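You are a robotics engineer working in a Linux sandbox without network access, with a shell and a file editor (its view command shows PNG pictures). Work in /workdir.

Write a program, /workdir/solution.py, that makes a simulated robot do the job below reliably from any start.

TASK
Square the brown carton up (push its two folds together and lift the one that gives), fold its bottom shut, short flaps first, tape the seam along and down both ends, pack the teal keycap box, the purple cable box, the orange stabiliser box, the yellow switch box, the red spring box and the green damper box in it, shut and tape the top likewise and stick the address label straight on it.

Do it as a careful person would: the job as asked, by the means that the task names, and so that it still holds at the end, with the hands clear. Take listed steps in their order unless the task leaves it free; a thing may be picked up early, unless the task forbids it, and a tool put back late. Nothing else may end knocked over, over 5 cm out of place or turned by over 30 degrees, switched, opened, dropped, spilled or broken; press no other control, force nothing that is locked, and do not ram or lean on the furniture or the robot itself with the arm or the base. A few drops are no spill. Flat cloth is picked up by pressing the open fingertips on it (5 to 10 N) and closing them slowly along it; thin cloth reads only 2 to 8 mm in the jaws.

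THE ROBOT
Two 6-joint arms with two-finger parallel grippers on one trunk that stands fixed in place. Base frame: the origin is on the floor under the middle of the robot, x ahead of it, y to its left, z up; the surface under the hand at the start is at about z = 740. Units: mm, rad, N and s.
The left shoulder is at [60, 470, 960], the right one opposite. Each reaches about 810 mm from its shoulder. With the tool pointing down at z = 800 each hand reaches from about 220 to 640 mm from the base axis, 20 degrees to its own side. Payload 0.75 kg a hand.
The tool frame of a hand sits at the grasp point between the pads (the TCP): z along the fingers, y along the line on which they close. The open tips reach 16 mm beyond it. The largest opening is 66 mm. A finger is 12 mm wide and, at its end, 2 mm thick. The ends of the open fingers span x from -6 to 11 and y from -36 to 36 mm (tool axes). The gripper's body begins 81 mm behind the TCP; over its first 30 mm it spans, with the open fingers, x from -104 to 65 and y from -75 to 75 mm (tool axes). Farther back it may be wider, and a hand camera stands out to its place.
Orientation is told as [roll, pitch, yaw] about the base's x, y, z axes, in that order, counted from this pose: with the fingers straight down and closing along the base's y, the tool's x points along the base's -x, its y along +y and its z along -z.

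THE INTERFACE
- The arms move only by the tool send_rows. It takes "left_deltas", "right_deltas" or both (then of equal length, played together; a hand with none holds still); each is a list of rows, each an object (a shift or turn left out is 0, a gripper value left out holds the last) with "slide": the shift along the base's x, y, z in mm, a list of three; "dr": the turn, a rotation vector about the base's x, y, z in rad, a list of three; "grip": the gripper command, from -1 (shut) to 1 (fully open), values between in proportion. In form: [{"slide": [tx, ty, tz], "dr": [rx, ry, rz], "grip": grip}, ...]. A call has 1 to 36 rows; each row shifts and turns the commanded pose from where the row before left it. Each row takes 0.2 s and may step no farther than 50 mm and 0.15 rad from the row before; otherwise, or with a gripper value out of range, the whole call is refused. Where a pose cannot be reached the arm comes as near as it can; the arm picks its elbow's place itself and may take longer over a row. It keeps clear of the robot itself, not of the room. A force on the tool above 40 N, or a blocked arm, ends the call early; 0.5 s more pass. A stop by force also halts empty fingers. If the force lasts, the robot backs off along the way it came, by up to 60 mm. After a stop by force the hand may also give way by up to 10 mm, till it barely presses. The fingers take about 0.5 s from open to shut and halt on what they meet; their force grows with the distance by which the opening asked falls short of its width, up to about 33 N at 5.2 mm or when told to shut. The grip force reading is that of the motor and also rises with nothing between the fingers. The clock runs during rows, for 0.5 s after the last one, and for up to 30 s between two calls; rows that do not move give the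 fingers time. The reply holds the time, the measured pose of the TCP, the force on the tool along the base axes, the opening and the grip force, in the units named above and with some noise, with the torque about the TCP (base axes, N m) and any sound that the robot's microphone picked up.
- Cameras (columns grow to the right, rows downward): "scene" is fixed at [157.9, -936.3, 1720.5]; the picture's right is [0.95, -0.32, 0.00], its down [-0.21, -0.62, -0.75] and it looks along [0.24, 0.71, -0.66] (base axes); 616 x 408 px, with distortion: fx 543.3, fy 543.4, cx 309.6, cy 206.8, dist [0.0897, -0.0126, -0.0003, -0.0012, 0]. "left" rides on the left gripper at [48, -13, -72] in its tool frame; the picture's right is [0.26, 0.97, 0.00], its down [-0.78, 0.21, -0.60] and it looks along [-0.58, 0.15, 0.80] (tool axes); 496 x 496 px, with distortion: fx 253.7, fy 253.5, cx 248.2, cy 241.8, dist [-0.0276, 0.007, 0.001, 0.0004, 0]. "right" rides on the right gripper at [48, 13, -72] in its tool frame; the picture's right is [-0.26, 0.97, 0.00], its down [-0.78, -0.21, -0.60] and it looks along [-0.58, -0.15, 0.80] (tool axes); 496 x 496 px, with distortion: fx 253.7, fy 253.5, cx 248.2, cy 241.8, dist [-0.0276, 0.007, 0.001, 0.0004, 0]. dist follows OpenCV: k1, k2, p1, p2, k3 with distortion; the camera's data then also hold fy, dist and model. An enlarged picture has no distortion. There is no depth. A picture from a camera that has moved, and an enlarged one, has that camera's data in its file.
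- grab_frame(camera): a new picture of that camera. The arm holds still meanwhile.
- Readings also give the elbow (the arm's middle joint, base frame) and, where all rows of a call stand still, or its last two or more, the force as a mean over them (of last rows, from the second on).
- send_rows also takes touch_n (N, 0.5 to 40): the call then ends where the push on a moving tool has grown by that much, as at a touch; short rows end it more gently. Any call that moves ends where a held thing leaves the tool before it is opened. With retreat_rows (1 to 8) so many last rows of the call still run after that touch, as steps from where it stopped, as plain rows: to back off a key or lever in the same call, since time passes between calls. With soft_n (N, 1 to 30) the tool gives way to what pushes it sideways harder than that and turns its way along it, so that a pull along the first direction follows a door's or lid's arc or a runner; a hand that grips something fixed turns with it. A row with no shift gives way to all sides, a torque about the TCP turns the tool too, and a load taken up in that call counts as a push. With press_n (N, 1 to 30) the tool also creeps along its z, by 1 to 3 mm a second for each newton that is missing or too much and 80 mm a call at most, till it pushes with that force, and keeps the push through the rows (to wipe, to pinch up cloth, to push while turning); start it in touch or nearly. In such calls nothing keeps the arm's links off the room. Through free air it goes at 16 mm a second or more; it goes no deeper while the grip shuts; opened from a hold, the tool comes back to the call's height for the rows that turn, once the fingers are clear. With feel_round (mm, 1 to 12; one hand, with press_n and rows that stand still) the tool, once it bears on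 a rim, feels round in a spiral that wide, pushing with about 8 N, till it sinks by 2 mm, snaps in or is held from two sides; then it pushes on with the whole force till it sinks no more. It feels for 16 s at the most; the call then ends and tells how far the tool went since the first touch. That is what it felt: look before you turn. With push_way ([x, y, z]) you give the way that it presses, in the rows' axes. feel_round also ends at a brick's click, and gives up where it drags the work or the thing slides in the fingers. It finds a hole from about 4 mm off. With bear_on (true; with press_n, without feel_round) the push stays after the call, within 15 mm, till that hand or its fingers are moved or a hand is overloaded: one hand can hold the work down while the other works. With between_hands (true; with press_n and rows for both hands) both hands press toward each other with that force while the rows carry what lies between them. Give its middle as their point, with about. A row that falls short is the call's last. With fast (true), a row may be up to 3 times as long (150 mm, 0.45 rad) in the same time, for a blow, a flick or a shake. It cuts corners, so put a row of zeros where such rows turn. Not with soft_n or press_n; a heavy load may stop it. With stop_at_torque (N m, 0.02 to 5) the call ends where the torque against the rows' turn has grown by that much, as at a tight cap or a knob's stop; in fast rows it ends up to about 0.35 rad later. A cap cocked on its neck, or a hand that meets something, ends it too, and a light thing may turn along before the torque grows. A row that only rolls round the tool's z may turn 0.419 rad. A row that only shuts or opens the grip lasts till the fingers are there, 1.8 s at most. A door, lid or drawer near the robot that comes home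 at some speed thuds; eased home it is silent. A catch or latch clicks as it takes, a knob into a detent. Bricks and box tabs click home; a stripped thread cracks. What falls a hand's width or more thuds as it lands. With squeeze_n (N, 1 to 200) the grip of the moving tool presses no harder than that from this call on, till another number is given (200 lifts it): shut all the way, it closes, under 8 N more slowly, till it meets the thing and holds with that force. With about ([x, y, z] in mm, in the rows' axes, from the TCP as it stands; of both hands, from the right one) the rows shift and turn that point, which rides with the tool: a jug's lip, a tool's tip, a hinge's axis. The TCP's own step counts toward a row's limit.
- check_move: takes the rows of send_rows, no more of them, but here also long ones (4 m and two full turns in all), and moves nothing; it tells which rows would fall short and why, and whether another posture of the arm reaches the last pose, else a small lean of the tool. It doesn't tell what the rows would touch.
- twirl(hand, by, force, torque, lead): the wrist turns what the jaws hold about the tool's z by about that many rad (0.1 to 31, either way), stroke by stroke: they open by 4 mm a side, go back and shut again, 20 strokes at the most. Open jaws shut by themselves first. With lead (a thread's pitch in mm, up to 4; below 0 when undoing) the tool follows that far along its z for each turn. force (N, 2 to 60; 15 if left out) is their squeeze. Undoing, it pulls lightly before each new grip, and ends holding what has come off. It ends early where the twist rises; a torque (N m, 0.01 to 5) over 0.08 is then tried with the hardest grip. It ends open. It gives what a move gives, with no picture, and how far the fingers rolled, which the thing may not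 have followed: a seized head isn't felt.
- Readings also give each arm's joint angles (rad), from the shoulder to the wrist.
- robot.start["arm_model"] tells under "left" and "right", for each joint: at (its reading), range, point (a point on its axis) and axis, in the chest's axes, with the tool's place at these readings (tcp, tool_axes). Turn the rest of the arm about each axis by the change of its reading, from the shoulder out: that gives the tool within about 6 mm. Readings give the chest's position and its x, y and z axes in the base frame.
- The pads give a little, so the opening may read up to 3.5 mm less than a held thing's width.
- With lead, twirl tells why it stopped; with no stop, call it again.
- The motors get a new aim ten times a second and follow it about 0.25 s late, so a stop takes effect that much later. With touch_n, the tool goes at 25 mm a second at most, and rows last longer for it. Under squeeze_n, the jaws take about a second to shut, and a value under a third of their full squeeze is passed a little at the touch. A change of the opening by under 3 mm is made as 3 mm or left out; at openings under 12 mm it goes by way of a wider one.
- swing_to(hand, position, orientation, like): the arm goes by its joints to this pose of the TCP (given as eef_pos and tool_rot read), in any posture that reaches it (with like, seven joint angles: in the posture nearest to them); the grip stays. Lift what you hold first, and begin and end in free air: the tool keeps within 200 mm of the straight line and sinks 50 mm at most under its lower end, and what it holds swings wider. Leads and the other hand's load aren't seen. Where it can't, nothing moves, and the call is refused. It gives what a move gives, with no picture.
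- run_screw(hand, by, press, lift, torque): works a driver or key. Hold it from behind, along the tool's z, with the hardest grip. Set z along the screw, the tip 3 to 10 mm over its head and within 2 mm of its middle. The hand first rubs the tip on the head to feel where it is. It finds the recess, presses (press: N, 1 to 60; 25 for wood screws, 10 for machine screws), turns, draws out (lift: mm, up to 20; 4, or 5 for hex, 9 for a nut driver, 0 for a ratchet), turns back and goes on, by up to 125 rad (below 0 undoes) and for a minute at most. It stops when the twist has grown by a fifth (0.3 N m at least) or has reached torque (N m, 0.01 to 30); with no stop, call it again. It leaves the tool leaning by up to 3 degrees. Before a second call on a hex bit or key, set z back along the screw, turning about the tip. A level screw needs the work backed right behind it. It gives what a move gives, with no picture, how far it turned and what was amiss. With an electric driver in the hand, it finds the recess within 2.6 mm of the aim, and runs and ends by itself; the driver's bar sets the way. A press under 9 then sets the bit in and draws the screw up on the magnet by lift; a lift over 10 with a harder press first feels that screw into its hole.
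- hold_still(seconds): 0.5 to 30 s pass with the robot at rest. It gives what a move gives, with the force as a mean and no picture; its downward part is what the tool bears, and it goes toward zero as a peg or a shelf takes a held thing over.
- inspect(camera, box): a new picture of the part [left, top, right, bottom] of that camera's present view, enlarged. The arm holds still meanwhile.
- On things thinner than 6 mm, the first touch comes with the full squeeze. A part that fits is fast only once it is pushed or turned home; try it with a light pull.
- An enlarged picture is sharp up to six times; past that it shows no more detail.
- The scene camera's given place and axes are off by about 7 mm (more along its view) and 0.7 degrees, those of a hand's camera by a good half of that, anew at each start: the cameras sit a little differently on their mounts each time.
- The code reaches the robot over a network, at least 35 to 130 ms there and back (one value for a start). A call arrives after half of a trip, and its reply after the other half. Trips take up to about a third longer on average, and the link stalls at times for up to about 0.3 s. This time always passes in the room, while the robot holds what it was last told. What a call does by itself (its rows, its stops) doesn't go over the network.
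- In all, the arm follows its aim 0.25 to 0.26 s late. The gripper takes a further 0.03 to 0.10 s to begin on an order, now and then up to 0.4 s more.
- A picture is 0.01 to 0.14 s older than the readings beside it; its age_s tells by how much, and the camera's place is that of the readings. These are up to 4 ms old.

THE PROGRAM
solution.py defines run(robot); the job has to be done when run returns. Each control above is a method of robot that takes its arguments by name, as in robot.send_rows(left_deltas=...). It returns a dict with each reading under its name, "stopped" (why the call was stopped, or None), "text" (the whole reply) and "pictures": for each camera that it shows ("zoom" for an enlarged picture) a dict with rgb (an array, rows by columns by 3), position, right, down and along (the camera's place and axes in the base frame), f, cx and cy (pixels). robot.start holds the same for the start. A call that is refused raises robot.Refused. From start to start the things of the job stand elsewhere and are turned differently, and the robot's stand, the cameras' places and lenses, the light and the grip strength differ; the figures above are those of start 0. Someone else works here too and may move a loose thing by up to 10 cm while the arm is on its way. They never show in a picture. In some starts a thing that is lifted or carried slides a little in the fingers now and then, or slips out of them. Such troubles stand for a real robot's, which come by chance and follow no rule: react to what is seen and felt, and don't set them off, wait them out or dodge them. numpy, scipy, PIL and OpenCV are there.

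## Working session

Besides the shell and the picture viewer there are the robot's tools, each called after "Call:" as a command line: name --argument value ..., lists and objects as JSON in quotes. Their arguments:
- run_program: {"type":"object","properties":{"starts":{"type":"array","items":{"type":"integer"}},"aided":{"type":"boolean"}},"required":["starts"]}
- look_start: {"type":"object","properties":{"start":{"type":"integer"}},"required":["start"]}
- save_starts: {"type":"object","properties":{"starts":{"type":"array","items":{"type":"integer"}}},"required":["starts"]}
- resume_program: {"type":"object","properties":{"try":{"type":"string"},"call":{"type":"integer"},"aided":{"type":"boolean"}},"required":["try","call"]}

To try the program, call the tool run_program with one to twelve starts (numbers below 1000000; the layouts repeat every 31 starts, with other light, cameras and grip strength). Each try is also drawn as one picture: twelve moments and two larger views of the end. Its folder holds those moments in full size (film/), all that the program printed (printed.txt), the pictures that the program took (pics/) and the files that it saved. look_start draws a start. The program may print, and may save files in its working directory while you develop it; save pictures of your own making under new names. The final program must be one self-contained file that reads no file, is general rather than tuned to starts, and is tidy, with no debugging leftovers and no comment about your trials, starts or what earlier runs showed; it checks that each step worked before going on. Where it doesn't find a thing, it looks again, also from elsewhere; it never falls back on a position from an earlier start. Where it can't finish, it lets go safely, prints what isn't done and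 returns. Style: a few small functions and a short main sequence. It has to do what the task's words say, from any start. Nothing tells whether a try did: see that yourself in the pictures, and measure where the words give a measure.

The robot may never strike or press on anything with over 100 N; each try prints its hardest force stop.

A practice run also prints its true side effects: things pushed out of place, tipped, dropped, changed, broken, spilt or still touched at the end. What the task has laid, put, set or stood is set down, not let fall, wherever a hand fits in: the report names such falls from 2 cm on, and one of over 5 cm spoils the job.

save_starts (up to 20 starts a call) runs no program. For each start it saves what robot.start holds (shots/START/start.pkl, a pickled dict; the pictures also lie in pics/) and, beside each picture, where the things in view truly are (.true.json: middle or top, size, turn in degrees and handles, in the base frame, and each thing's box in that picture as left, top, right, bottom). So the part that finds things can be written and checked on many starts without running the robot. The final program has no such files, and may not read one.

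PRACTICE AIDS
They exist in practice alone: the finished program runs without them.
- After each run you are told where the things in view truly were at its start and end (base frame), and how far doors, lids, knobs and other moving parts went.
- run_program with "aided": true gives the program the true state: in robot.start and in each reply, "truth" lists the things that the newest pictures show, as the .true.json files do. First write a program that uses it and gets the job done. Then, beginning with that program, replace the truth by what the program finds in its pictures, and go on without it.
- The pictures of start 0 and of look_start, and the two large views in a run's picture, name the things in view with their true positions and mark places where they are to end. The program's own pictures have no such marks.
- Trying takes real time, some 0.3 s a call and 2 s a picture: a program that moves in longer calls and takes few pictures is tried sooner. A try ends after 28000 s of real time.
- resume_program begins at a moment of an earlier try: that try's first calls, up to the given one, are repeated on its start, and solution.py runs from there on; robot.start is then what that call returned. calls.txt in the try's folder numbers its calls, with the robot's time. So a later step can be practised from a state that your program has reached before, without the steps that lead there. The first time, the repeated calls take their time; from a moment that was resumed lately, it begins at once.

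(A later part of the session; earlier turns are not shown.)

```bash
cd /workdir; ls; ls tmp; wc -l core.py dv.py; cat core.py
```

```text
__pycache__
core.py
dev.py
dry.py
dv.py
kin.py
mm.py
pics
runs
shots
solution.py
start0
tmp
tools.py
a.pkl
aim.py
az.pkl
b.pkl
bz.pkl
c.pkl
camerr.py
clamp.py
close1.py
close2.py
cz.pkl
des1.py
g0.pkl
g1.pkl
g2.pkl
g3.pkl
g4.pkl
k.py
l1.pkl
l2.pkl
log.pkl
longfold.py
m.png
m0.png
m2.png
overbend.py
pinch.py
r1.py
r2.py
rect.py
s1.pkl
s2.pkl
sag.pkl
sag.py
sag2.py
shortfold.py
shortover.py
spread.py
standup.py
stiff.py
  323 core.py
  134 dv.py
  457 total
import numpy as np
import cv2
from scipy.optimize import least_squares
from scipy.spatial.transform import Rotation

TABLE = 740.0
UP = np.array([0.0, 0.0, 1.0])
TIP = np.array([2.5, 0.0, 16.0])          # middle of the shut fingertips, tool axes
LIMITS = np.array([[-3.05, 3.05], [-1.81, 1.22], [0.04, 3.10], [-3.05, 3.05], [-1.83, 2.19], [-3.05, 3.05]])
STIFFNESS = np.array([157.0, 280, 400, 76, 170, 40]) * 1000          # N mm a radian
LIMP = np.array([0, 3.0, 1.85, 8.3, 4.6, 0]) / 1e6                   # radians of sag for each N mm of the arm's weight
UPPER_ARM, FOREARM, HAND = np.array([59.55, 0.0, 300.0]), 300.0, 199.8
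SHELF = ((255, 785), (130, 850))          # how far ahead and how high the robot's own frame reaches
HULL = np.array([[2, y, z] for y in (-38, 0, 38) for z in (16, -35)] + [[x, y, -95] for x in (-30, 30) for y in (-80, 80)]
                + [[x, y, z] for x in (-104, 0, 65) for y in (-35, 35) for z in (-81, -140)], float)     # outline of a hand


class Failed(Exception):
    """A step that did not work."""


# ---------------------------------------------------------------- geometry

def vec(*values):
    return np.array(values, float)


def unit(v):
    return np.asarray(v, float) / np.linalg.norm(v)


def turn(v):
    return cv2.Rodrigues(np.asarray(v, float).reshape(3, 1))[0]


def turn_of(R):
    return Rotation.from_matrix(R).as_rotvec()


def about(axis, degrees):
    return turn(unit(axis) * np.radians(degrees))


def rot_y(a):
    c, s = np.cos(a), np.sin(a)
    return np.array([[c, 0, s], [0, 1, 0], [-s, 0, c]])


def rot_z(a):
    c, s = np.cos(a), np.sin(a)
    return np.array([[c, -s, 0], [s, c, 0], [0, 0, 1]])


def frame(R=np.eye(3), p=(0, 0, 0)):
    T = np.eye(4)
    T[:3, :3], T[:3, 3] = R, p
    return T


def inverse(T):
    return frame(T[:3, :3].T, -T[:3, :3].T @ T[:3, 3])


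def apply(T, points):
    return np.asarray(points, float) @ T[:3, :3].T + T[:3, 3]


def shifted(T, v):
    return frame(T[:3, :3], T[:3, 3] + v)


def blend(A, B, t):
    return frame(turn(t * turn_of(B[:3, :3] @ A[:3, :3].T)) @ A[:3, :3], A[:3, 3] + t * (B[:3, 3] - A[:3, 3]))


def pointing(azimuth, dip, roll=0.0):
    """Tool axes: fingers toward azimuth, dip degrees below level; at roll 0 they close level, camera underneath."""
    return rot_z(np.radians(azimuth)) @ rot_y(np.radians(90 + dip)) @ rot_z(np.radians(roll))


def tip_at(point, R, offset=TIP):
    return frame(R, np.asarray(point, float) - R @ offset)


# ---------------------------------------------------------------- the arms

class Arm:
    """One arm: its kinematics, how they err, and where it was last told to be."""

    def __init__(self, side, reading):
        self.side, self.sign = side, -1 if side == "left" else 1
        self.shoulder = vec(60, -470 * self.sign, 960)
        self.offsets = np.zeros(6)
        self.lag = np.zeros(6)
        self.point, self.load, self.weight, self.centre = TIP, np.zeros((0, 3)), 0.0, np.zeros(3)
        self.read(reading)
        self.anchor()

    def read(self, reading):
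        self.q = np.array(reading[self.side + "_joint angles"])[[0, 1, 3, 4, 5, 6]]
        R = Rotation.from_euler("xyz", reading[self.side + "_tool_rot"]).as_matrix() @ np.diag([-1.0, 1, -1])
        self.told = frame(R, reading[self.side + "_eef_pos"])
        self.force = np.array(reading[self.side + "_contact_force"])
        self.gap = reading[self.side + "_finger_gap"]

    def anchor(self):
        """Take the present place as the one that was asked for; only right while nothing is pressed on."""
        self.goal, self.push = self.q.copy(), np.zeros(3)
        self.sent = self.q + self.give(self.q, self.push)[0]
        self.aim = self.forward(self.sent + self.lag)

    def chain(self, q):
        """The joints' axes, a point on each, and the tool's pose."""
        waist = rot_z(self.sign * q[0])
        upper = waist @ rot_y(q[1])
        fore = upper @ rot_y(q[2]) @ rot_z(self.sign * q[3])
        hand = fore @ rot_y(q[4]) @ rot_z(self.sign * q[5])
        elbow = self.shoulder + upper @ UPPER_ARM
        wrist = elbow + FOREARM * fore[:, 2]
        axes = np.array([self.sign * UP, waist[:, 1], waist[:, 1], self.sign * fore[:, 2], fore[:, 1], self.sign * hand[:, 2]])
        return axes, np.array([self.shoulder, self.shoulder, elbow, wrist, wrist, wrist]), frame(hand, wrist + HAND * hand[:, 2])

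    def forward(self, q):
        return self.chain(q)[2]

    def torques(self, q, push):
        """What the joints must give to bear the arm itself, and to bear its load and push with this force."""
        axes, pivots, T = self.chain(q)
        places = np.array([pivots[2], pivots[3], T[:3, 3], apply(T, self.centre), apply(T, self.point)])
        forces = np.r_[np.outer([8.2, 9.5, 4.4, self.weight], UP), [push]]
        each = np.einsum("jk,ijk->ij", axes, np.cross(places[:, None] - pivots, forces[:, None]))
        each[0, 2:] = 0
        return each[:3].sum(axis=0), each[3:].sum(axis=0)

    def solutions(self, T):
        """Joint angles for a pose, with the wrist bent either way."""
        d = T[:3, 3] - HAND * T[:3, 2] - self.shoulder
        upper, crank = np.linalg.norm(UPPER_ARM), np.arctan2(UPPER_ARM[0], UPPER_ARM[2])
        c = (d @ d - upper ** 2 - FOREARM ** 2) / (2 * upper * FOREARM)
        if abs(c) > 0.995:
            return []
        bend, waist = np.arccos(c), np.arctan2(d[1], d[0])
        lean = np.arctan2(np.hypot(d[0], d[1]), d[2]) - np.arctan2(FOREARM * np.sin(bend), upper + FOREARM * c)
        M = (rot_z(waist) @ rot_y(lean + bend)).T @ T[:3, :3]
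        return [vec(self.sign * waist, lean - crank, bend + crank, self.sign * np.arctan2(f * M[1, 2], f * M[0, 2]),
                    f * np.arccos(np.clip(M[2, 2], -1, 1)), self.sign * np.arctan2(f * M[2, 1], -f * M[2, 0]))
                for f in (1, -1)]

    def error(self, q):
        return self.offsets

    def true(self, q=None):
        q = self.q if q is None else q
        return self.forward(q + self.error(q))

    def postures(self, T, near=None):
        """Readings at which the tool truly is at T: all there are, or only the one that follows on near."""
        found = [q - self.error(q - self.error(q)) for q in self.solutions(T)]
        if near is not None and found:
            for q in found:
                q[[3, 5]] += 2 * np.pi * np.round((near - q)[[3, 5]] / (2 * np.pi))
            found = [min(found, key=lambda q: np.abs(q - near).sum())]
        return [q for q in found if (q > LIMITS[:, 0]).all() and (q < LIMITS[:, 1]).all()]

    def outline(self, q):
        """Points on the hand, on what it holds and round the forearm."""
        _, pivots, T = self.chain(q)
        forearm = np.linspace(pivots[3], pivots[2], 4)[:, None] + 35 * np.r_[np.eye(3), -np.eye(3)]
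        return np.r_[apply(T, np.r_[HULL, self.load]), forearm.reshape(-1, 3)]

    def give(self, q, push):
        """How far the soft joints yield to weight and push, and how far each trails its command by friction."""
        own, other = self.torques(q, push)
        return LIMP * own + other / STIFFNESS, vec(2.6, 8.5 + 0.0015 * abs(own[1] + other[1]), 5.5, 3, 5, 1.6) / 1000

    def row(self, state):
        """The row that brings the joints to state[:6] and the push to state[6:], with their trailing made up for."""
        self.goal, self.push = state[:6], state[6:]
        extra, limit = self.give(self.goal, self.push)
        q = self.goal + extra
        self.lag = np.clip(self.lag + 10 * (q - self.sent), -limit, limit)
        aim, last = self.forward(np.clip(q + self.lag, *LIMITS.T)), self.aim
        slide, dr = aim[:3, 3] - last[:3, 3], turn_of(aim[:3, :3] @ last[:3, :3].T)
        slide, dr = slide * min(1, 49 / max(np.linalg.norm(slide), 1e-9)), dr * min(1, 0.148 / max(np.linalg.norm(dr), 1e-9))
        self.sent, self.aim = q, frame(turn(dr) @ last[:3, :3], last[:3, 3] + slide)
        return {"slide": slide.tolist(), "dr": dr.tolist()}

    def line(self, poses, step=20.0, start=None):
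        """States along straight lines through the poses, one for each row. A pose may come as (pose, push)."""
        state = np.r_[self.goal, self.push] if start is None else start
        q, pushed, path = state[:6], state[6:], []
        last = self.true(q)
        for pose in poses:
            T, push = (pose[0], np.asarray(pose[1], float)) if isinstance(pose, tuple) else (pose, np.zeros(3))
            n = int(max(np.linalg.norm(T[:3, 3] - last[:3, 3]) / step, np.linalg.norm(push - pushed) / step,
                        np.linalg.norm(turn_of(T[:3, :3] @ last[:3, :3].T)) / min(0.11, step / 150))) + 1
            for t in np.arange(1, n + 1) / n:
                found = self.postures(blend(last, T, t), q)
                if not found:
                    raise Failed(f"the {self.side} arm cannot reach {np.round(T[:3, 3])}")
                q = found[0]
                path.append(np.r_[q, pushed + t * (push - pushed)])
            last, pushed = T, push
        return path

    def best(self, *ways):
        """Of several ways through poses, the one that suits the arm best: its number and the posture to begin it in."""
        options = []
        for number, poses in enumerate(ways):
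            for q in self.postures(poses[0]):
                try:
                    path = np.array([q] + [state[:6] for state in self.line(poses, 25, np.r_[q, 0, 0, 0])])
                except Failed:
                    continue
                slack = np.minimum(path - LIMITS[:, 0], LIMITS[:, 1] - path).min()
                cost = 6 * np.abs(np.diff(path, axis=0)).max() + 8 * max(0, 0.25 - slack) + 0.1 * np.abs(q - self.goal).sum()
                options.append((cost + 0.3 * number / len(ways), number, q))
        if not options:
            raise Failed(f"the {self.side} arm cannot reach {np.round(ways[0][-1][:3, 3])}")
        return min(options, key=lambda option: option[0])[1:]

    def sweep(self, *postures):
        """States on the way through postures, each joint turning evenly."""
        path = []
        for a, b in zip((self.goal,) + postures, postures):
            poses = [self.forward(q) for q in np.linspace(a, b, 9)]
            pace = max(max(np.linalg.norm(A[:3, 3] - B[:3, 3]) / 36, np.linalg.norm(turn_of(A[:3, :3] @ B[:3, :3].T)) / 0.12)
                       for A, B in zip(poses, poses[1:]))
            n = int(max(8 * pace, np.abs(b - a).max() / 0.14)) + 1
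            path += [np.r_[q, 0, 0, 0] for q in np.linspace(a, b, n + 1)[1:]]
        return path


class Rig:
    """The robot with its two arms."""

    def __init__(self, robot):
        self.robot = robot
        self.left, self.right = Arm("left", robot.start), Arm("right", robot.start)
        self.arms = (self.left, self.right)
        self.reply, self.obstacles = robot.start, {}

    def send(self, rows, **options):
        self.reply = self.robot.send_rows(**{arm.side + "_deltas": r for arm, r in rows.items()}, **options)
        for arm in self.arms:
            arm.read(self.reply)
        cut = self.reply["stopped"] or "out of reach" in self.reply["text"]
        if cut:
            for arm in rows:
                arm.anchor()
                arm.aim = arm.told
        return not cut

    def play(self, paths, grips=None, free=False, **options):
        """Play joint paths together, the shorter one slowed down. False if the motion was cut short."""
        n = max(map(len, paths.values()))
        times = np.r_[np.arange(1, n), n - 0.4, n - 0.1, n] / n          # easing off keeps the soft joints from overshooting
        for arm, path in paths.items():
            knots = np.array([np.r_[arm.goal, arm.push]] + list(path))
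            paths[arm] = np.array([np.interp(times * len(path), np.arange(len(knots)), k) for k in knots.T]).T
        for i in range(0, len(times), 36):
            rows = {arm: [arm.row(q) for q in path[i:i + 36]] for arm, path in paths.items()}
            for arm, grip in (grips or {}).items():
                rows[arm][0]["grip"] = grip
            if not self.send(rows, **options):
                return False
        if free:
            for arm in paths:
                arm.anchor()
        return True

    def go(self, arm, *poses, step=20.0, **options):
        return self.play({arm: arm.line(poses, step)}, **options)

    def clearance(self, arm, q):
        """How far the arm in this posture keeps from the table, the things on it, the trunk and the other arm."""
        points, other = arm.outline(q), self.arms[arm is self.left]
        gaps = [points[:, 2].min() - TABLE, *[np.maximum(points[:, 0] - x, points[:, 2] - z).min() for x, z in SHELF],
                np.linalg.norm(points[:, None] - other.outline(other.goal), axis=2).min() - 45]
        for T, half in self.obstacles.values():
            gaps.append((np.abs(apply(inverse(T), points)) - half).max(axis=1).min())
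        return min(gaps)

    def way(self, arm, q):
        """A path to the posture q that keeps clear of everything, if need be by way of raised postures."""
        a = arm.goal

        def raised(p, share, waist=None):
            return np.r_[p[0] if waist is None else waist, p[1:3] + share * (vec(-0.45, 1.85) - p[1:3]), p[3:]]

        detours = [()] + [vias for share in (0.25, 0.5, 1.0) for vias in (
            (raised((a + q) / 2, share),), (raised(q, share),), (raised(a, share),), (raised(a, share), raised(q, share)))]
        detours.append((raised(a, 1), raised(a, 1, 0.2), raised(q, 1, 0.2), raised(q, 1)))
        ends, best = [self.clearance(arm, p) for p in (a, q)], (-np.inf, None)
        for vias in detours:
            path = arm.sweep(*vias, q)
            spare = min(self.clearance(arm, state[:6]) - min(35, ends[0] - 4 + 4 * i, ends[1] - 4 + 4 * (len(path) - i - 1))
                        for i, state in enumerate(path))
            best = max(best, (spare, path), key=lambda option: option[0])
            if spare >= 0:
                break
        if best[0] < -25:
            raise Failed(f"the {arm.side} arm finds no clear way")
        return best[1]

    def travel(self, arm, *ways, grip=None):
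        """Go through free air to the beginning of the best of these ways, and tell which that is."""
        number, q = arm.best(*ways)
        for _ in range(3):
            self.play({arm: self.way(arm, q)}, None if grip is None else {arm: grip}, free=True)
            if np.abs(arm.q - q).max() < 0.35:
                return number
            arm.anchor()
        raise Failed(f"the {arm.side} arm did not get to its place")

    def settle(self, arm, T):
        """Take up what is left of the way to T, in free air."""
        arm.anchor()
        return self.go(arm, T, free=True)

    def grip(self, arm, value, **options):
        self.send({arm: [{"grip": value}]}, **options)
        return arm.gap
```

```bash
cd /workdir; cat dv.py; cat dry.py; cat mm.py; cat dev.py
```

```text
"""development helpers: logging, resuming, pictures"""
import pickle, glob, copy, os
from core import *
from dev import project, rays, onplane
np.set_printoptions(precision=2,suppress=True,linewidth=200)
D=np.radians
class Dev(Rig):
    quiet=False
    def __init__(s,robot,src=None):
        s.log={}
        if src:
            s.robot=robot
            log=pickle.load(open(glob.glob('/workdir/runs/'+src+'*')[0]+'/log.pkl','rb')); now=robot.start.get('time')
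            t=max(k for k in log if k<=now+.55) if now is not None else max(log)
            s.left,s.right,s.mem=pickle.loads(log[t]); s.arms=(s.left,s.right); s.log={k:v for k,v in log.items() if k<=t}; print('resumed at',t,now); s.reply=robot.start
            for a in s.arms:
                if not hasattr(a,'push'): a.push=np.zeros(3); a.sent=a.goal.copy(); a.point=TIP
                if not hasattr(a,'load'): a.load=np.zeros((0,3))
                if not hasattr(a,'weight'): a.weight=0.; a.centre=np.zeros(3); a.sent=a.goal+a.give(a.goal,a.push)[0]
            s.obstacles=s.mem.setdefault('obstacles',{})
        else:
            super().__init__(robot); s.mem={'scene':{k:v for k,v in robot.start['pictures']['scene'].items() if k!='rgb'},'obstacles':s.obstacles}
        s.truth=robot.start.get('truth')
    def save(s):
        s.log[s.reply['time']]=pickle.dumps((s.left,s.right,s.mem)); pickle.dump(s.log,open('log.pkl','wb'))
    def send(s,rows,**o):
        ok=super().send(rows,**o)
        for l in s.reply['text'].split('\n'):
            if l and not l.startswith(('left_','right_','time','chest','left joints','right joints','stops so')): print('   >>',l[:110])
        s.save(); return ok
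    def play(s,paths,grips=None,free=False,**o):
        want={a:a.true(p[-1][:6]) for a,p in paths.items()}
        ok=super().play(paths,grips,free,**o); s.save()
        if not s.quiet:
            for a in paths: s.show(a,want[a])
        return ok
    def show(s,a,W=None):
        T=a.true(); W=a.true(a.goal) if W is None else W
        print(f"t{s.reply['time']} {a.side[0]} tip",apply(T,TIP).round(0),'err',(apply(T,TIP)-apply(W,TIP)).round(0),'F',a.force.round(0),'gap',a.gap)
    def pic(s,c,tag=None):
        r=s.robot.grab_frame(camera=c); return s._got(r,c,tag)
    def _got(s,r,c,tag):
        p=r['pictures'][c]; s.truth=r.get('truth')
        if tag: pickle.dump(dict(pic=p,q={a.side:a.q for a in s.arms},truth=s.truth),open(tag+'.pkl','wb'))
        return p
    def zoom(s,c,box,tag=None): return s._got(s.robot.inspect(camera=c,box=[int(b) for b in box]),'zoom',tag)
    def around(s,X,r,tag=None):
        p=s.mem['scene']; u=project(p,X); k=r*p['f']/((np.array(X)-p['position'])@p['along'])
        return s.zoom('scene',[max(0,u[0]-1.5*k),max(0,u[1]-k),min(615,u[0]+1.5*k),min(407,u[1]+k)],tag)
    def thing(s,name): return next((t for t in s.truth or [] if t['name']==name),None)
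    def state(s,names=('brown carton',)):
        o=[]
        for t in s.truth or []:
            if 'now' in t: o.append(''.join(w[0] for w in t['name'].split()[2:])+'=%d'%t['now'])
            elif t['name'] in names: o.append(f"{t['name'].split()[-1]} {[int(v) for v in t['centre']]} yaw {t.get('yaw')} tilt {t.get('tilt')}")
        print('    ',' '.join(sorted(o)))
    def wait(s,t): s.robot.hold_still(seconds=t)
GUN_C=np.array([141.5,-50.5,0])   # roller centre in the truth frame of the gun
def gunpose(t,guess):
    """frame at the roller's centre from a truth entry"""
    def res(v):
        Q=turn(v)@guess
        return np.r_[Q@[-93.4,-17,0]-(np.array(t['handles'][0])-t['centre']),
                     (np.degrees(np.arccos(abs(Q[2,2])))-min(t['tilt'],180-t['tilt']))*1.5,
                     1.5*np.hypot(*Q[:2,0])*((np.degrees(np.arctan2(Q[1,0],Q[0,0]))-t['yaw']+180)%360-180),v*3]
    Q=turn(least_squares(res,np.zeros(3)).x)@guess
    return frame(Q,np.array(t['centre'])+Q@GUN_C)
def gun_axes(az,a):
    """gun upright, drawn toward azimuth az, handle leaning a degrees that way"""
    return rot_z(D(az+90))@about([1,0,0],a)@rot_y(D(90))
H60=pointing(0,90).T@rot_y(D(60))
def gun_now(b,arm,show=True):
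    t=b.thing('blue tape gun')
    if not t: return None
    G=gunpose(t,arm.true()[:3,:3]@H60); H=inverse(arm.true())@G
    if show: print('   roller',G[:3,3].round(0),'in tool',H[:3,3].round(0),np.degrees(turn_of(H[:3,:3]@H60.T)).round(0))
    return H

def cartonpose(truth,guess=None):
    """frame at the middle of the tube (x to the top end, y to the left fold, z from front to back wall), and the walls' angle"""
    E={t['name'][13:]:t for t in truth if t['name'].startswith('brown carton')}
    def model(v):
        th=v[6]; e=vec(0,-np.cos(th),np.sin(th)); A=vec(0,115,0)-80*e; B=vec(0,-115,0)-80*e; C=B+160*e; Dd=A+160*e; X=vec(1,0,0); n=vec(0,np.sin(th),np.cos(th))
        P={'':((A+B)/2-1.5*UP,None),'left wall':(Dd,-X),'back wall':(C,-X),'right wall':(B,-X)}
        for end,s in (('bottom',-1),('top',1)):
            P[f'front {end} flap']=((A+B)/2+48*s*X,vec(0,-s,0)); P[f'back {end} flap']=((C+Dd)/2+48*s*X,vec(0,s,0))
            P[f'left {end} flap']=((A+Dd)/2+44*s*X,-s*e); P[f'right {end} flap']=((B+C)/2+44*s*X,s*e)
        return P
    def res(v,G):
        Q=turn(v[:3])@G; P=model(v); r=[]
        for k,t in E.items():
            if k in P:
                r+=list(Q@P[k][0]+v[3:6]-t.get('pivot',t.get('centre')))
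                if P[k][1] is not None: r+=list(60*(Q@P[k][1]-t['axis']))
                if k in('left wall','right wall'): r.append(2*(np.degrees(v[6])-t['now']))
                if k=='back wall': r.append(2*(np.degrees(v[6])-179.5+t['now']))
        return np.r_[r,v[:3]*.1,(v[6]-np.pi/2)*.1]
    c=np.mean([t.get('centre',t.get('top')) for t in E.values()],0)
    fits=[(least_squares(res,np.r_[0,0,0,c,1.2],args=(G,)),G) for G in (np.eye(3),rot_y(np.pi/2),rot_y(-np.pi/2),rot_z(np.pi)@rot_y(np.pi/2),rot_z(np.pi)@rot_y(-np.pi/2))]
    f,G=min(fits,key=lambda x:x[0].cost); v=f.x
    return frame(turn(v[:3])@G,v[3:6]),np.degrees(v[6]),np.sqrt(2*f.cost/len(f.fun))
def seecarton(b,cam='scene',show=True):
    if fake(b): return b.mem['K'],b.mem['th']
    b.pic(cam); K,th,e=cartonpose(b.truth); K=b.mem['K']=K; b.mem['th']=th; b.obstacles['carton']=(K,vec(130,118+80*abs(np.cos(D(th))),3+80*np.sin(D(th))))
    if show:
        fl=' '.join(sorted(''.join(w[0] for w in t['name'].split()[2:4])+'=%d'%t['now'] for t in b.truth if t['name'].endswith('flap')))
        print('    K',K[:3,3].round(0),'top',K[:3,0].round(2),'left az %.0f'%np.degrees(np.arctan2(K[1,1],K[0,1])),'th %.0f e%.1f'%(th,e),fl)
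    b.save(); return K,th
def fake(b): return b.robot.__class__.__name__=='Fake'
def axes(z,y):
    y=unit(y); z=unit(z-y*(y@z)); return np.column_stack([np.cross(y,z),y,z])
def standing(K):
    """level frame on the table under the standing carton: y toward the robot's left along the seam"""
    y=K[:3,1]*np.sign(K[1,1]); a=np.arctan2(y[1],y[0])-np.pi/2
    return frame(rot_z(a),[K[0,3],K[1,3],0]),np.degrees(a)
def upright(b,K):
    a=np.arctan2(K[1,2],K[0,2])%np.pi-np.pi/2; B=frame(rot_z(a),[K[0,3],K[1,3],K[2,3]]); b.mem['B']=B; return B
def onflap(B,long,s,f,r,off,along=0):
    """point at radius r on a flap folded f degrees, off its outer face"""
    f=D(f); h,z=(80,48) if long else (115,44); u=s*(h-r*np.sin(f)+off*np.cos(f)); z+=r*np.cos(f)+off*np.sin(f)
    return apply(B,[along,u,z] if long else [u,along,z])
def _box(lo,hi,d=12):
    g=np.stack(np.meshgrid(*[np.linspace(a,b,max(2,int((b-a)/d)+1)) for a,b in zip(lo,hi)],indexing='ij'),-1).reshape(-1,3)
    return g[((g==lo)|(g==hi)).any(1)]
BODY=np.r_[_box((-28,-78,-110),(28,78,-81)),_box((-30,-35,-200),(30,35,-110)),_box((-104,-30,-140),(-30,30,-81)),_box((30,-25,-95),(65,25,-68))]
def fingers(gap=0):
    return np.array([[x*(6+.22*(16-z))+2.5,s*(gap/2+t*(2+.25*(16-z))),z] for z in np.linspace(16,-75,14) for x in (-1,0,1) for s in (-1,1) for t in (0,1)])
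def apart(TL,TR,gl=0,gr=0):
    from scipy.spatial import cKDTree
    return cKDTree(apply(TL,np.r_[BODY,fingers(gl)])).query(apply(TR,np.r_[BODY,fingers(gr)]))[0].min()
def flapgap(B,pts,long,s,f):
    """distance of points from a flap"""
    o=onflap(B,long,s,f,0,1.5); u=unit(onflap(B,long,s,f,1,1.5)-o); w=B[:3,0 if long else 1]; n=np.cross(u,w); d=pts-o
    return np.linalg.norm([np.maximum(abs(d@u-41)-41,0),np.maximum(abs(d@w)-(115 if long else 78),0),d@n],axis=0).min()
"""kinematic dry run of solution.py: python3 dry.py [start]"""
import sys,os,runpy,json
sys.path.insert(0,'/workdir')
from dv import *
import tools
class Fake:
    class Refused(Exception): pass
    def __init__(s,n):
        s.start=tools.load(n); s.start['truth']=list(tools.truth(n).values()); s.t=0; s.rig=None; s.gap={'left':66,'right':66}
    def reply(s):
        r=dict(s.start); r['time']=s.t; r['text']=''
        for a in s.rig.arms:
            T=a.forward(a.goal); r[a.side+'_eef_pos']=T[:3,3]; r[a.side+'_tool_rot']=Rotation.from_matrix(T[:3,:3]@np.diag([-1,1,-1])).as_euler('xyz')
            r[a.side+'_joint angles']=np.insert(a.goal,2,0); r[a.side+'_finger_gap']=s.gap[a.side]
        r['pictures']=dict(s.start['pictures'],zoom=s.start['pictures']['scene']); return r
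    def send_rows(s,**k):
        for h in s.gap:
            for row in k.get(h+'_deltas',[]):
                if 'grip' in row: s.gap[h]=33*(row['grip']+1)
        s.t=round(s.t+.5+.2*len(k.get('left_deltas') or k.get('right_deltas')),1); return s.reply()
    def grab_frame(s,**k): return s.reply()
    inspect=hold_still=grab_frame
f=Fake(int(sys.argv[1]) if len(sys.argv)>1 else 0)
init=Dev.__init__
def patched(s,robot,src=None):
    if src: robot.start['time']=float(os.environ.get('T',1e9))
    init(s,robot,src); f.rig=s; s.quiet=not os.environ.get('V'); s.state=lambda *a:None
    if src: f.t=max(s.log)
Dev.__init__=patched
oj=Arm.postures
def j2(s,T,near=None):
    q=oj(s,T,near)
    if not q: j2.last=(T[:3,3].round(0),[np.degrees(x).round(0) for x in s.solutions(T)],None if near is None else np.degrees(near).round(0))
    return q
Arm.postures=j2
import atexit
atexit.register(lambda: hasattr(j2,'last') and print('last unreachable',*j2.last))
os.chdir('/workdir/tmp'); runpy.run_path('/workdir/solution.py')['run'](f); print('dry ok',f.t)
import sys,glob
from tools import *
run=sorted(glob.glob('/workdir/runs/*'))[-1] if len(sys.argv)<2 or sys.argv[1]=='-' else glob.glob('/workdir/runs/'+sys.argv[1]+'*')[0]
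f=[x for x in sorted(glob.glob(run+'/pics/*.png')) if '/000_' not in x]
if len(sys.argv)>2: f=eval('f['+sys.argv[2]+']') if ':' in sys.argv[2] else [f[int(i)] for i in sys.argv[2].split(',')]
cols=int(sys.argv[3]) if len(sys.argv)>3 else 3
print(run,[x.split('/')[-1][:-4] for x in f])
montage(f,cols,'/workdir/tmp/m.png',float(sys.argv[4]) if len(sys.argv)>4 else 0.8)
import numpy as np, cv2, pickle, time
from scipy.spatial.transform import Rotation as Rot
np.set_printoptions(precision=2,suppress=True,linewidth=200)
R0=np.diag([-1.,1,-1])
def rpy(r,p,y): return Rot.from_euler('xyz',[r,p,y]).as_matrix()@R0
def rv(v): return Rot.from_rotvec(v).as_matrix()
def logR(R): return Rot.from_matrix(R).as_rotvec()
def unit(v): v=np.asarray(v,float); return v/np.linalg.norm(v)
def axes(z,y):
    z=unit(z); y=np.asarray(y,float); y=unit(y-z*(y@z)); return np.column_stack([np.cross(y,z),y,z])
D=np.radians
class Bot:
    def __init__(s,robot,src=None):
        s.r=robot; s.last=robot.start; s.cmd={}; s.n=0
        s.log={}
        if src:
            import glob
            log=pickle.load(open(glob.glob('/workdir/runs/'+src+'*')[0]+'/log.pkl','rb')); t=max(k for k in log if k<=robot.start.get('time',1e9)+.01)
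            s.cmd,s.last=log[t]; s.cmd=dict(s.cmd); s.log={k:v for k,v in log.items() if k<=t}; print('resumed at',t)
        else:
            for h in ('left','right'): s.cmd[h]=s.pose(h)
    def save(s):
        s.log[s.last['time']]=(dict(s.cmd),{k:v for k,v in s.last.items() if k not in('pictures','truth')}); pickle.dump(s.log,open('log.pkl','wb'))
    def pose(s,h): return np.array(s.last[h+'_eef_pos']), rpy(*s.last[h+'_tool_rot'])
    def force(s,h): return np.array(s.last[h+'_contact_force'])
    def rows(s,h,path,step,turn,n=None):
        p,R=s.cmd[h]; out=[]
        for w in path:
            q,Q=np.array(w[0],float),w[1]
            if Q is None: Q=R
            d=q-p; a=logR(Q@R.T)
            k=n or max(1,int(np.ceil(max(np.linalg.norm(d)/step,np.linalg.norm(a)/turn))))
            for i in range(k):
                row={'slide':list(d/k),'dr':list(a/k)}
                if len(w)>2 and w[2] is not None: row['grip']=w[2]
                out.append(row)
            p,R=q,Q
        return out
    def send(s,rows,**kw):
        n=max(len(v) for v in rows.values())
        rows={h:v+[{}]*(n-len(v)) for h,v in rows.items()}
        for i in range(0,n,36):
            s.last=s.r.send_rows(**{h+'_deltas':v[i:i+36] for h,v in rows.items()},**kw)
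            if s.last['stopped']:
                print('STOP',s.last['stopped'][:70])
                for h in rows: s.cmd[h]=s.pose(h)
                s.save(); return False
            for h,v in rows.items():
                p,R=s.cmd[h]
                for row in v[i:i+36]:
                    p=p+np.array(row.get('slide',[0,0,0])); R=rv(row.get('dr',[0,0,0]))@R
                s.cmd[h]=(p,R)
                if h+' hand out of reach' in s.last['text']: s.cmd[h]=s.pose(h)
            s.save()
        return True
    def go(s,h,p,R=None,g=None,step=30,turn=.12,**kw):
        ok=s.send({h:s.rows(h,[(p,R,g)],step,turn)},**kw); s.show(h); return ok
    def path(s,h,path,step=30,turn=.12,**kw):
        ok=s.send({h:s.rows(h,path,step,turn)},**kw); s.show(h); return ok
    def both(s,L,Rr,step=30,turn=.12,**kw):
        rows={'left':[],'right':[]}; keep=dict(s.cmd)
        for a,b in zip(L,Rr):
            n=max(len(s.rows('left',[a],step,turn)),len(s.rows('right',[b],step,turn)))
            for h,w in (('left',a),('right',b)):
                rows[h]+=s.rows(h,[w],step,turn,n); s.cmd[h]=(np.array(w[0],float),w[1] if w[1] is not None else s.cmd[h][1])
        s.cmd=keep
        ok=s.send(rows,**kw); s.show('left'); s.show('right'); return ok
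    def grip(s,h,g,**kw):
        ok=s.send({h:[{'grip':g}]},**kw); print(h,'gap',s.last[h+'_finger_gap'],s.last[h+'_gripper_force']); return ok
    def show(s,h):
        p,R=s.pose(h); c,C=s.cmd[h]
        print(f"t{s.last['time']} {h[0]} p",p,'err',p-c,np.degrees(logR(R@C.T)).round(1),'F',s.force(h),'gap',s.last[h+'_finger_gap'],'q',np.array(s.last[h+'_joint angles'])[[0,1,3,4,5,6]])
        for l in s.last['text'].split('\n'):
            if not l.startswith(('left_','right_','time','chest','left joints','right joints','stopped')): print('   >>',l)
    def pic(s,c,tag=None):
        r=s.r.grab_frame(camera=c); p=r['pictures'][c]; s.truth=r.get('truth')
        if tag: pickle.dump(dict(pic=p,last=s.last,truth=s.truth),open(tag+'.pkl','wb'))
        return p
    def zoom(s,c,box,tag=None):
        r=s.r.inspect(camera=c,box=[int(b) for b in box]); p=r['pictures']['zoom']; s.truth=r.get('truth')
        if tag: pickle.dump(dict(pic=p,last=s.last,truth=s.truth),open(tag+'.pkl','wb'))
        return p
    def state(s,names=('brown carton',)):
        o=[]
        for t in s.truth or []:
            if 'now' in t: o.append(''.join(w[0] for w in t['name'].split()[2:])+'=%d'%t['now'])
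            elif t['name'] in names: o.append(f"{t['name']} {t.get('centre')} yaw {t.get('yaw')} tilt {t.get('tilt')}")
        print('    ',' '.join(sorted(o)))
def project(p,X):
    X=np.asarray(X,float); C=np.array([p['right'],p['down'],p['along']])
    x=(X-p['position'])@C.T; u=x[...,:2]/x[...,2:]
    if 'dist' in p:
        k1,k2,p1,p2,k3=p['dist']; r2=(u**2).sum(-1); a,b=u[...,0],u[...,1]; d=1+k1*r2+k2*r2**2
        u=np.stack([a*d+2*p1*a*b+p2*(r2+2*a*a),b*d+p1*(r2+2*b*b)+2*p2*a*b],-1)
    return u*[p['f'],p.get('fy',p['f'])]+[p['cx'],p['cy']]
def rays(p,uv):
    uv=np.asarray(uv,float).reshape(-1,1,2); K=np.array([[p['f'],0,p['cx']],[0,p.get('fy',p['f']),p['cy']],[0,0,1]])
    u=cv2.undistortPoints(uv,K,np.array(p.get('dist',np.zeros(5)))).reshape(-1,2)
    return np.c_[u,np.ones(len(u))]@np.array([p['right'],p['down'],p['along']])
def onplane(p,uv,z):
    d=rays(p,uv); return p['position']+d*((z-p['position'][2])/d[:,2:])
def tool(az,el,roll=0):
    """fingers point toward azimuth az (deg), el deg below level; roll 0: closing line level, hand camera underneath"""
    a,e=D(az),D(el); z=np.array([np.cos(a)*np.cos(e),np.sin(a)*np.cos(e),-np.sin(e)]); y=np.array([-np.sin(a),np.cos(a),0])
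    return axes(z,y)@rv([0,0,D(roll)])
def around(b,X,r,tag=None,c='scene'):
    p=b.r.start['pictures']['scene'] if 'scene' in b.r.start.get('pictures',{}) else None
    if p is None:
        if not hasattr(b,'sc'): b.sc=b.pic('scene')
        p=b.sc
    u=project(p,X); k=r*p['f']/((np.array(X)-p['position'])@p['along'])
    return b.zoom('scene',[max(0,u[0]-1.5*k),max(0,u[1]-k),min(615,u[0]+1.5*k),min(407,u[1]+k)],tag)
Bot.around=around
```

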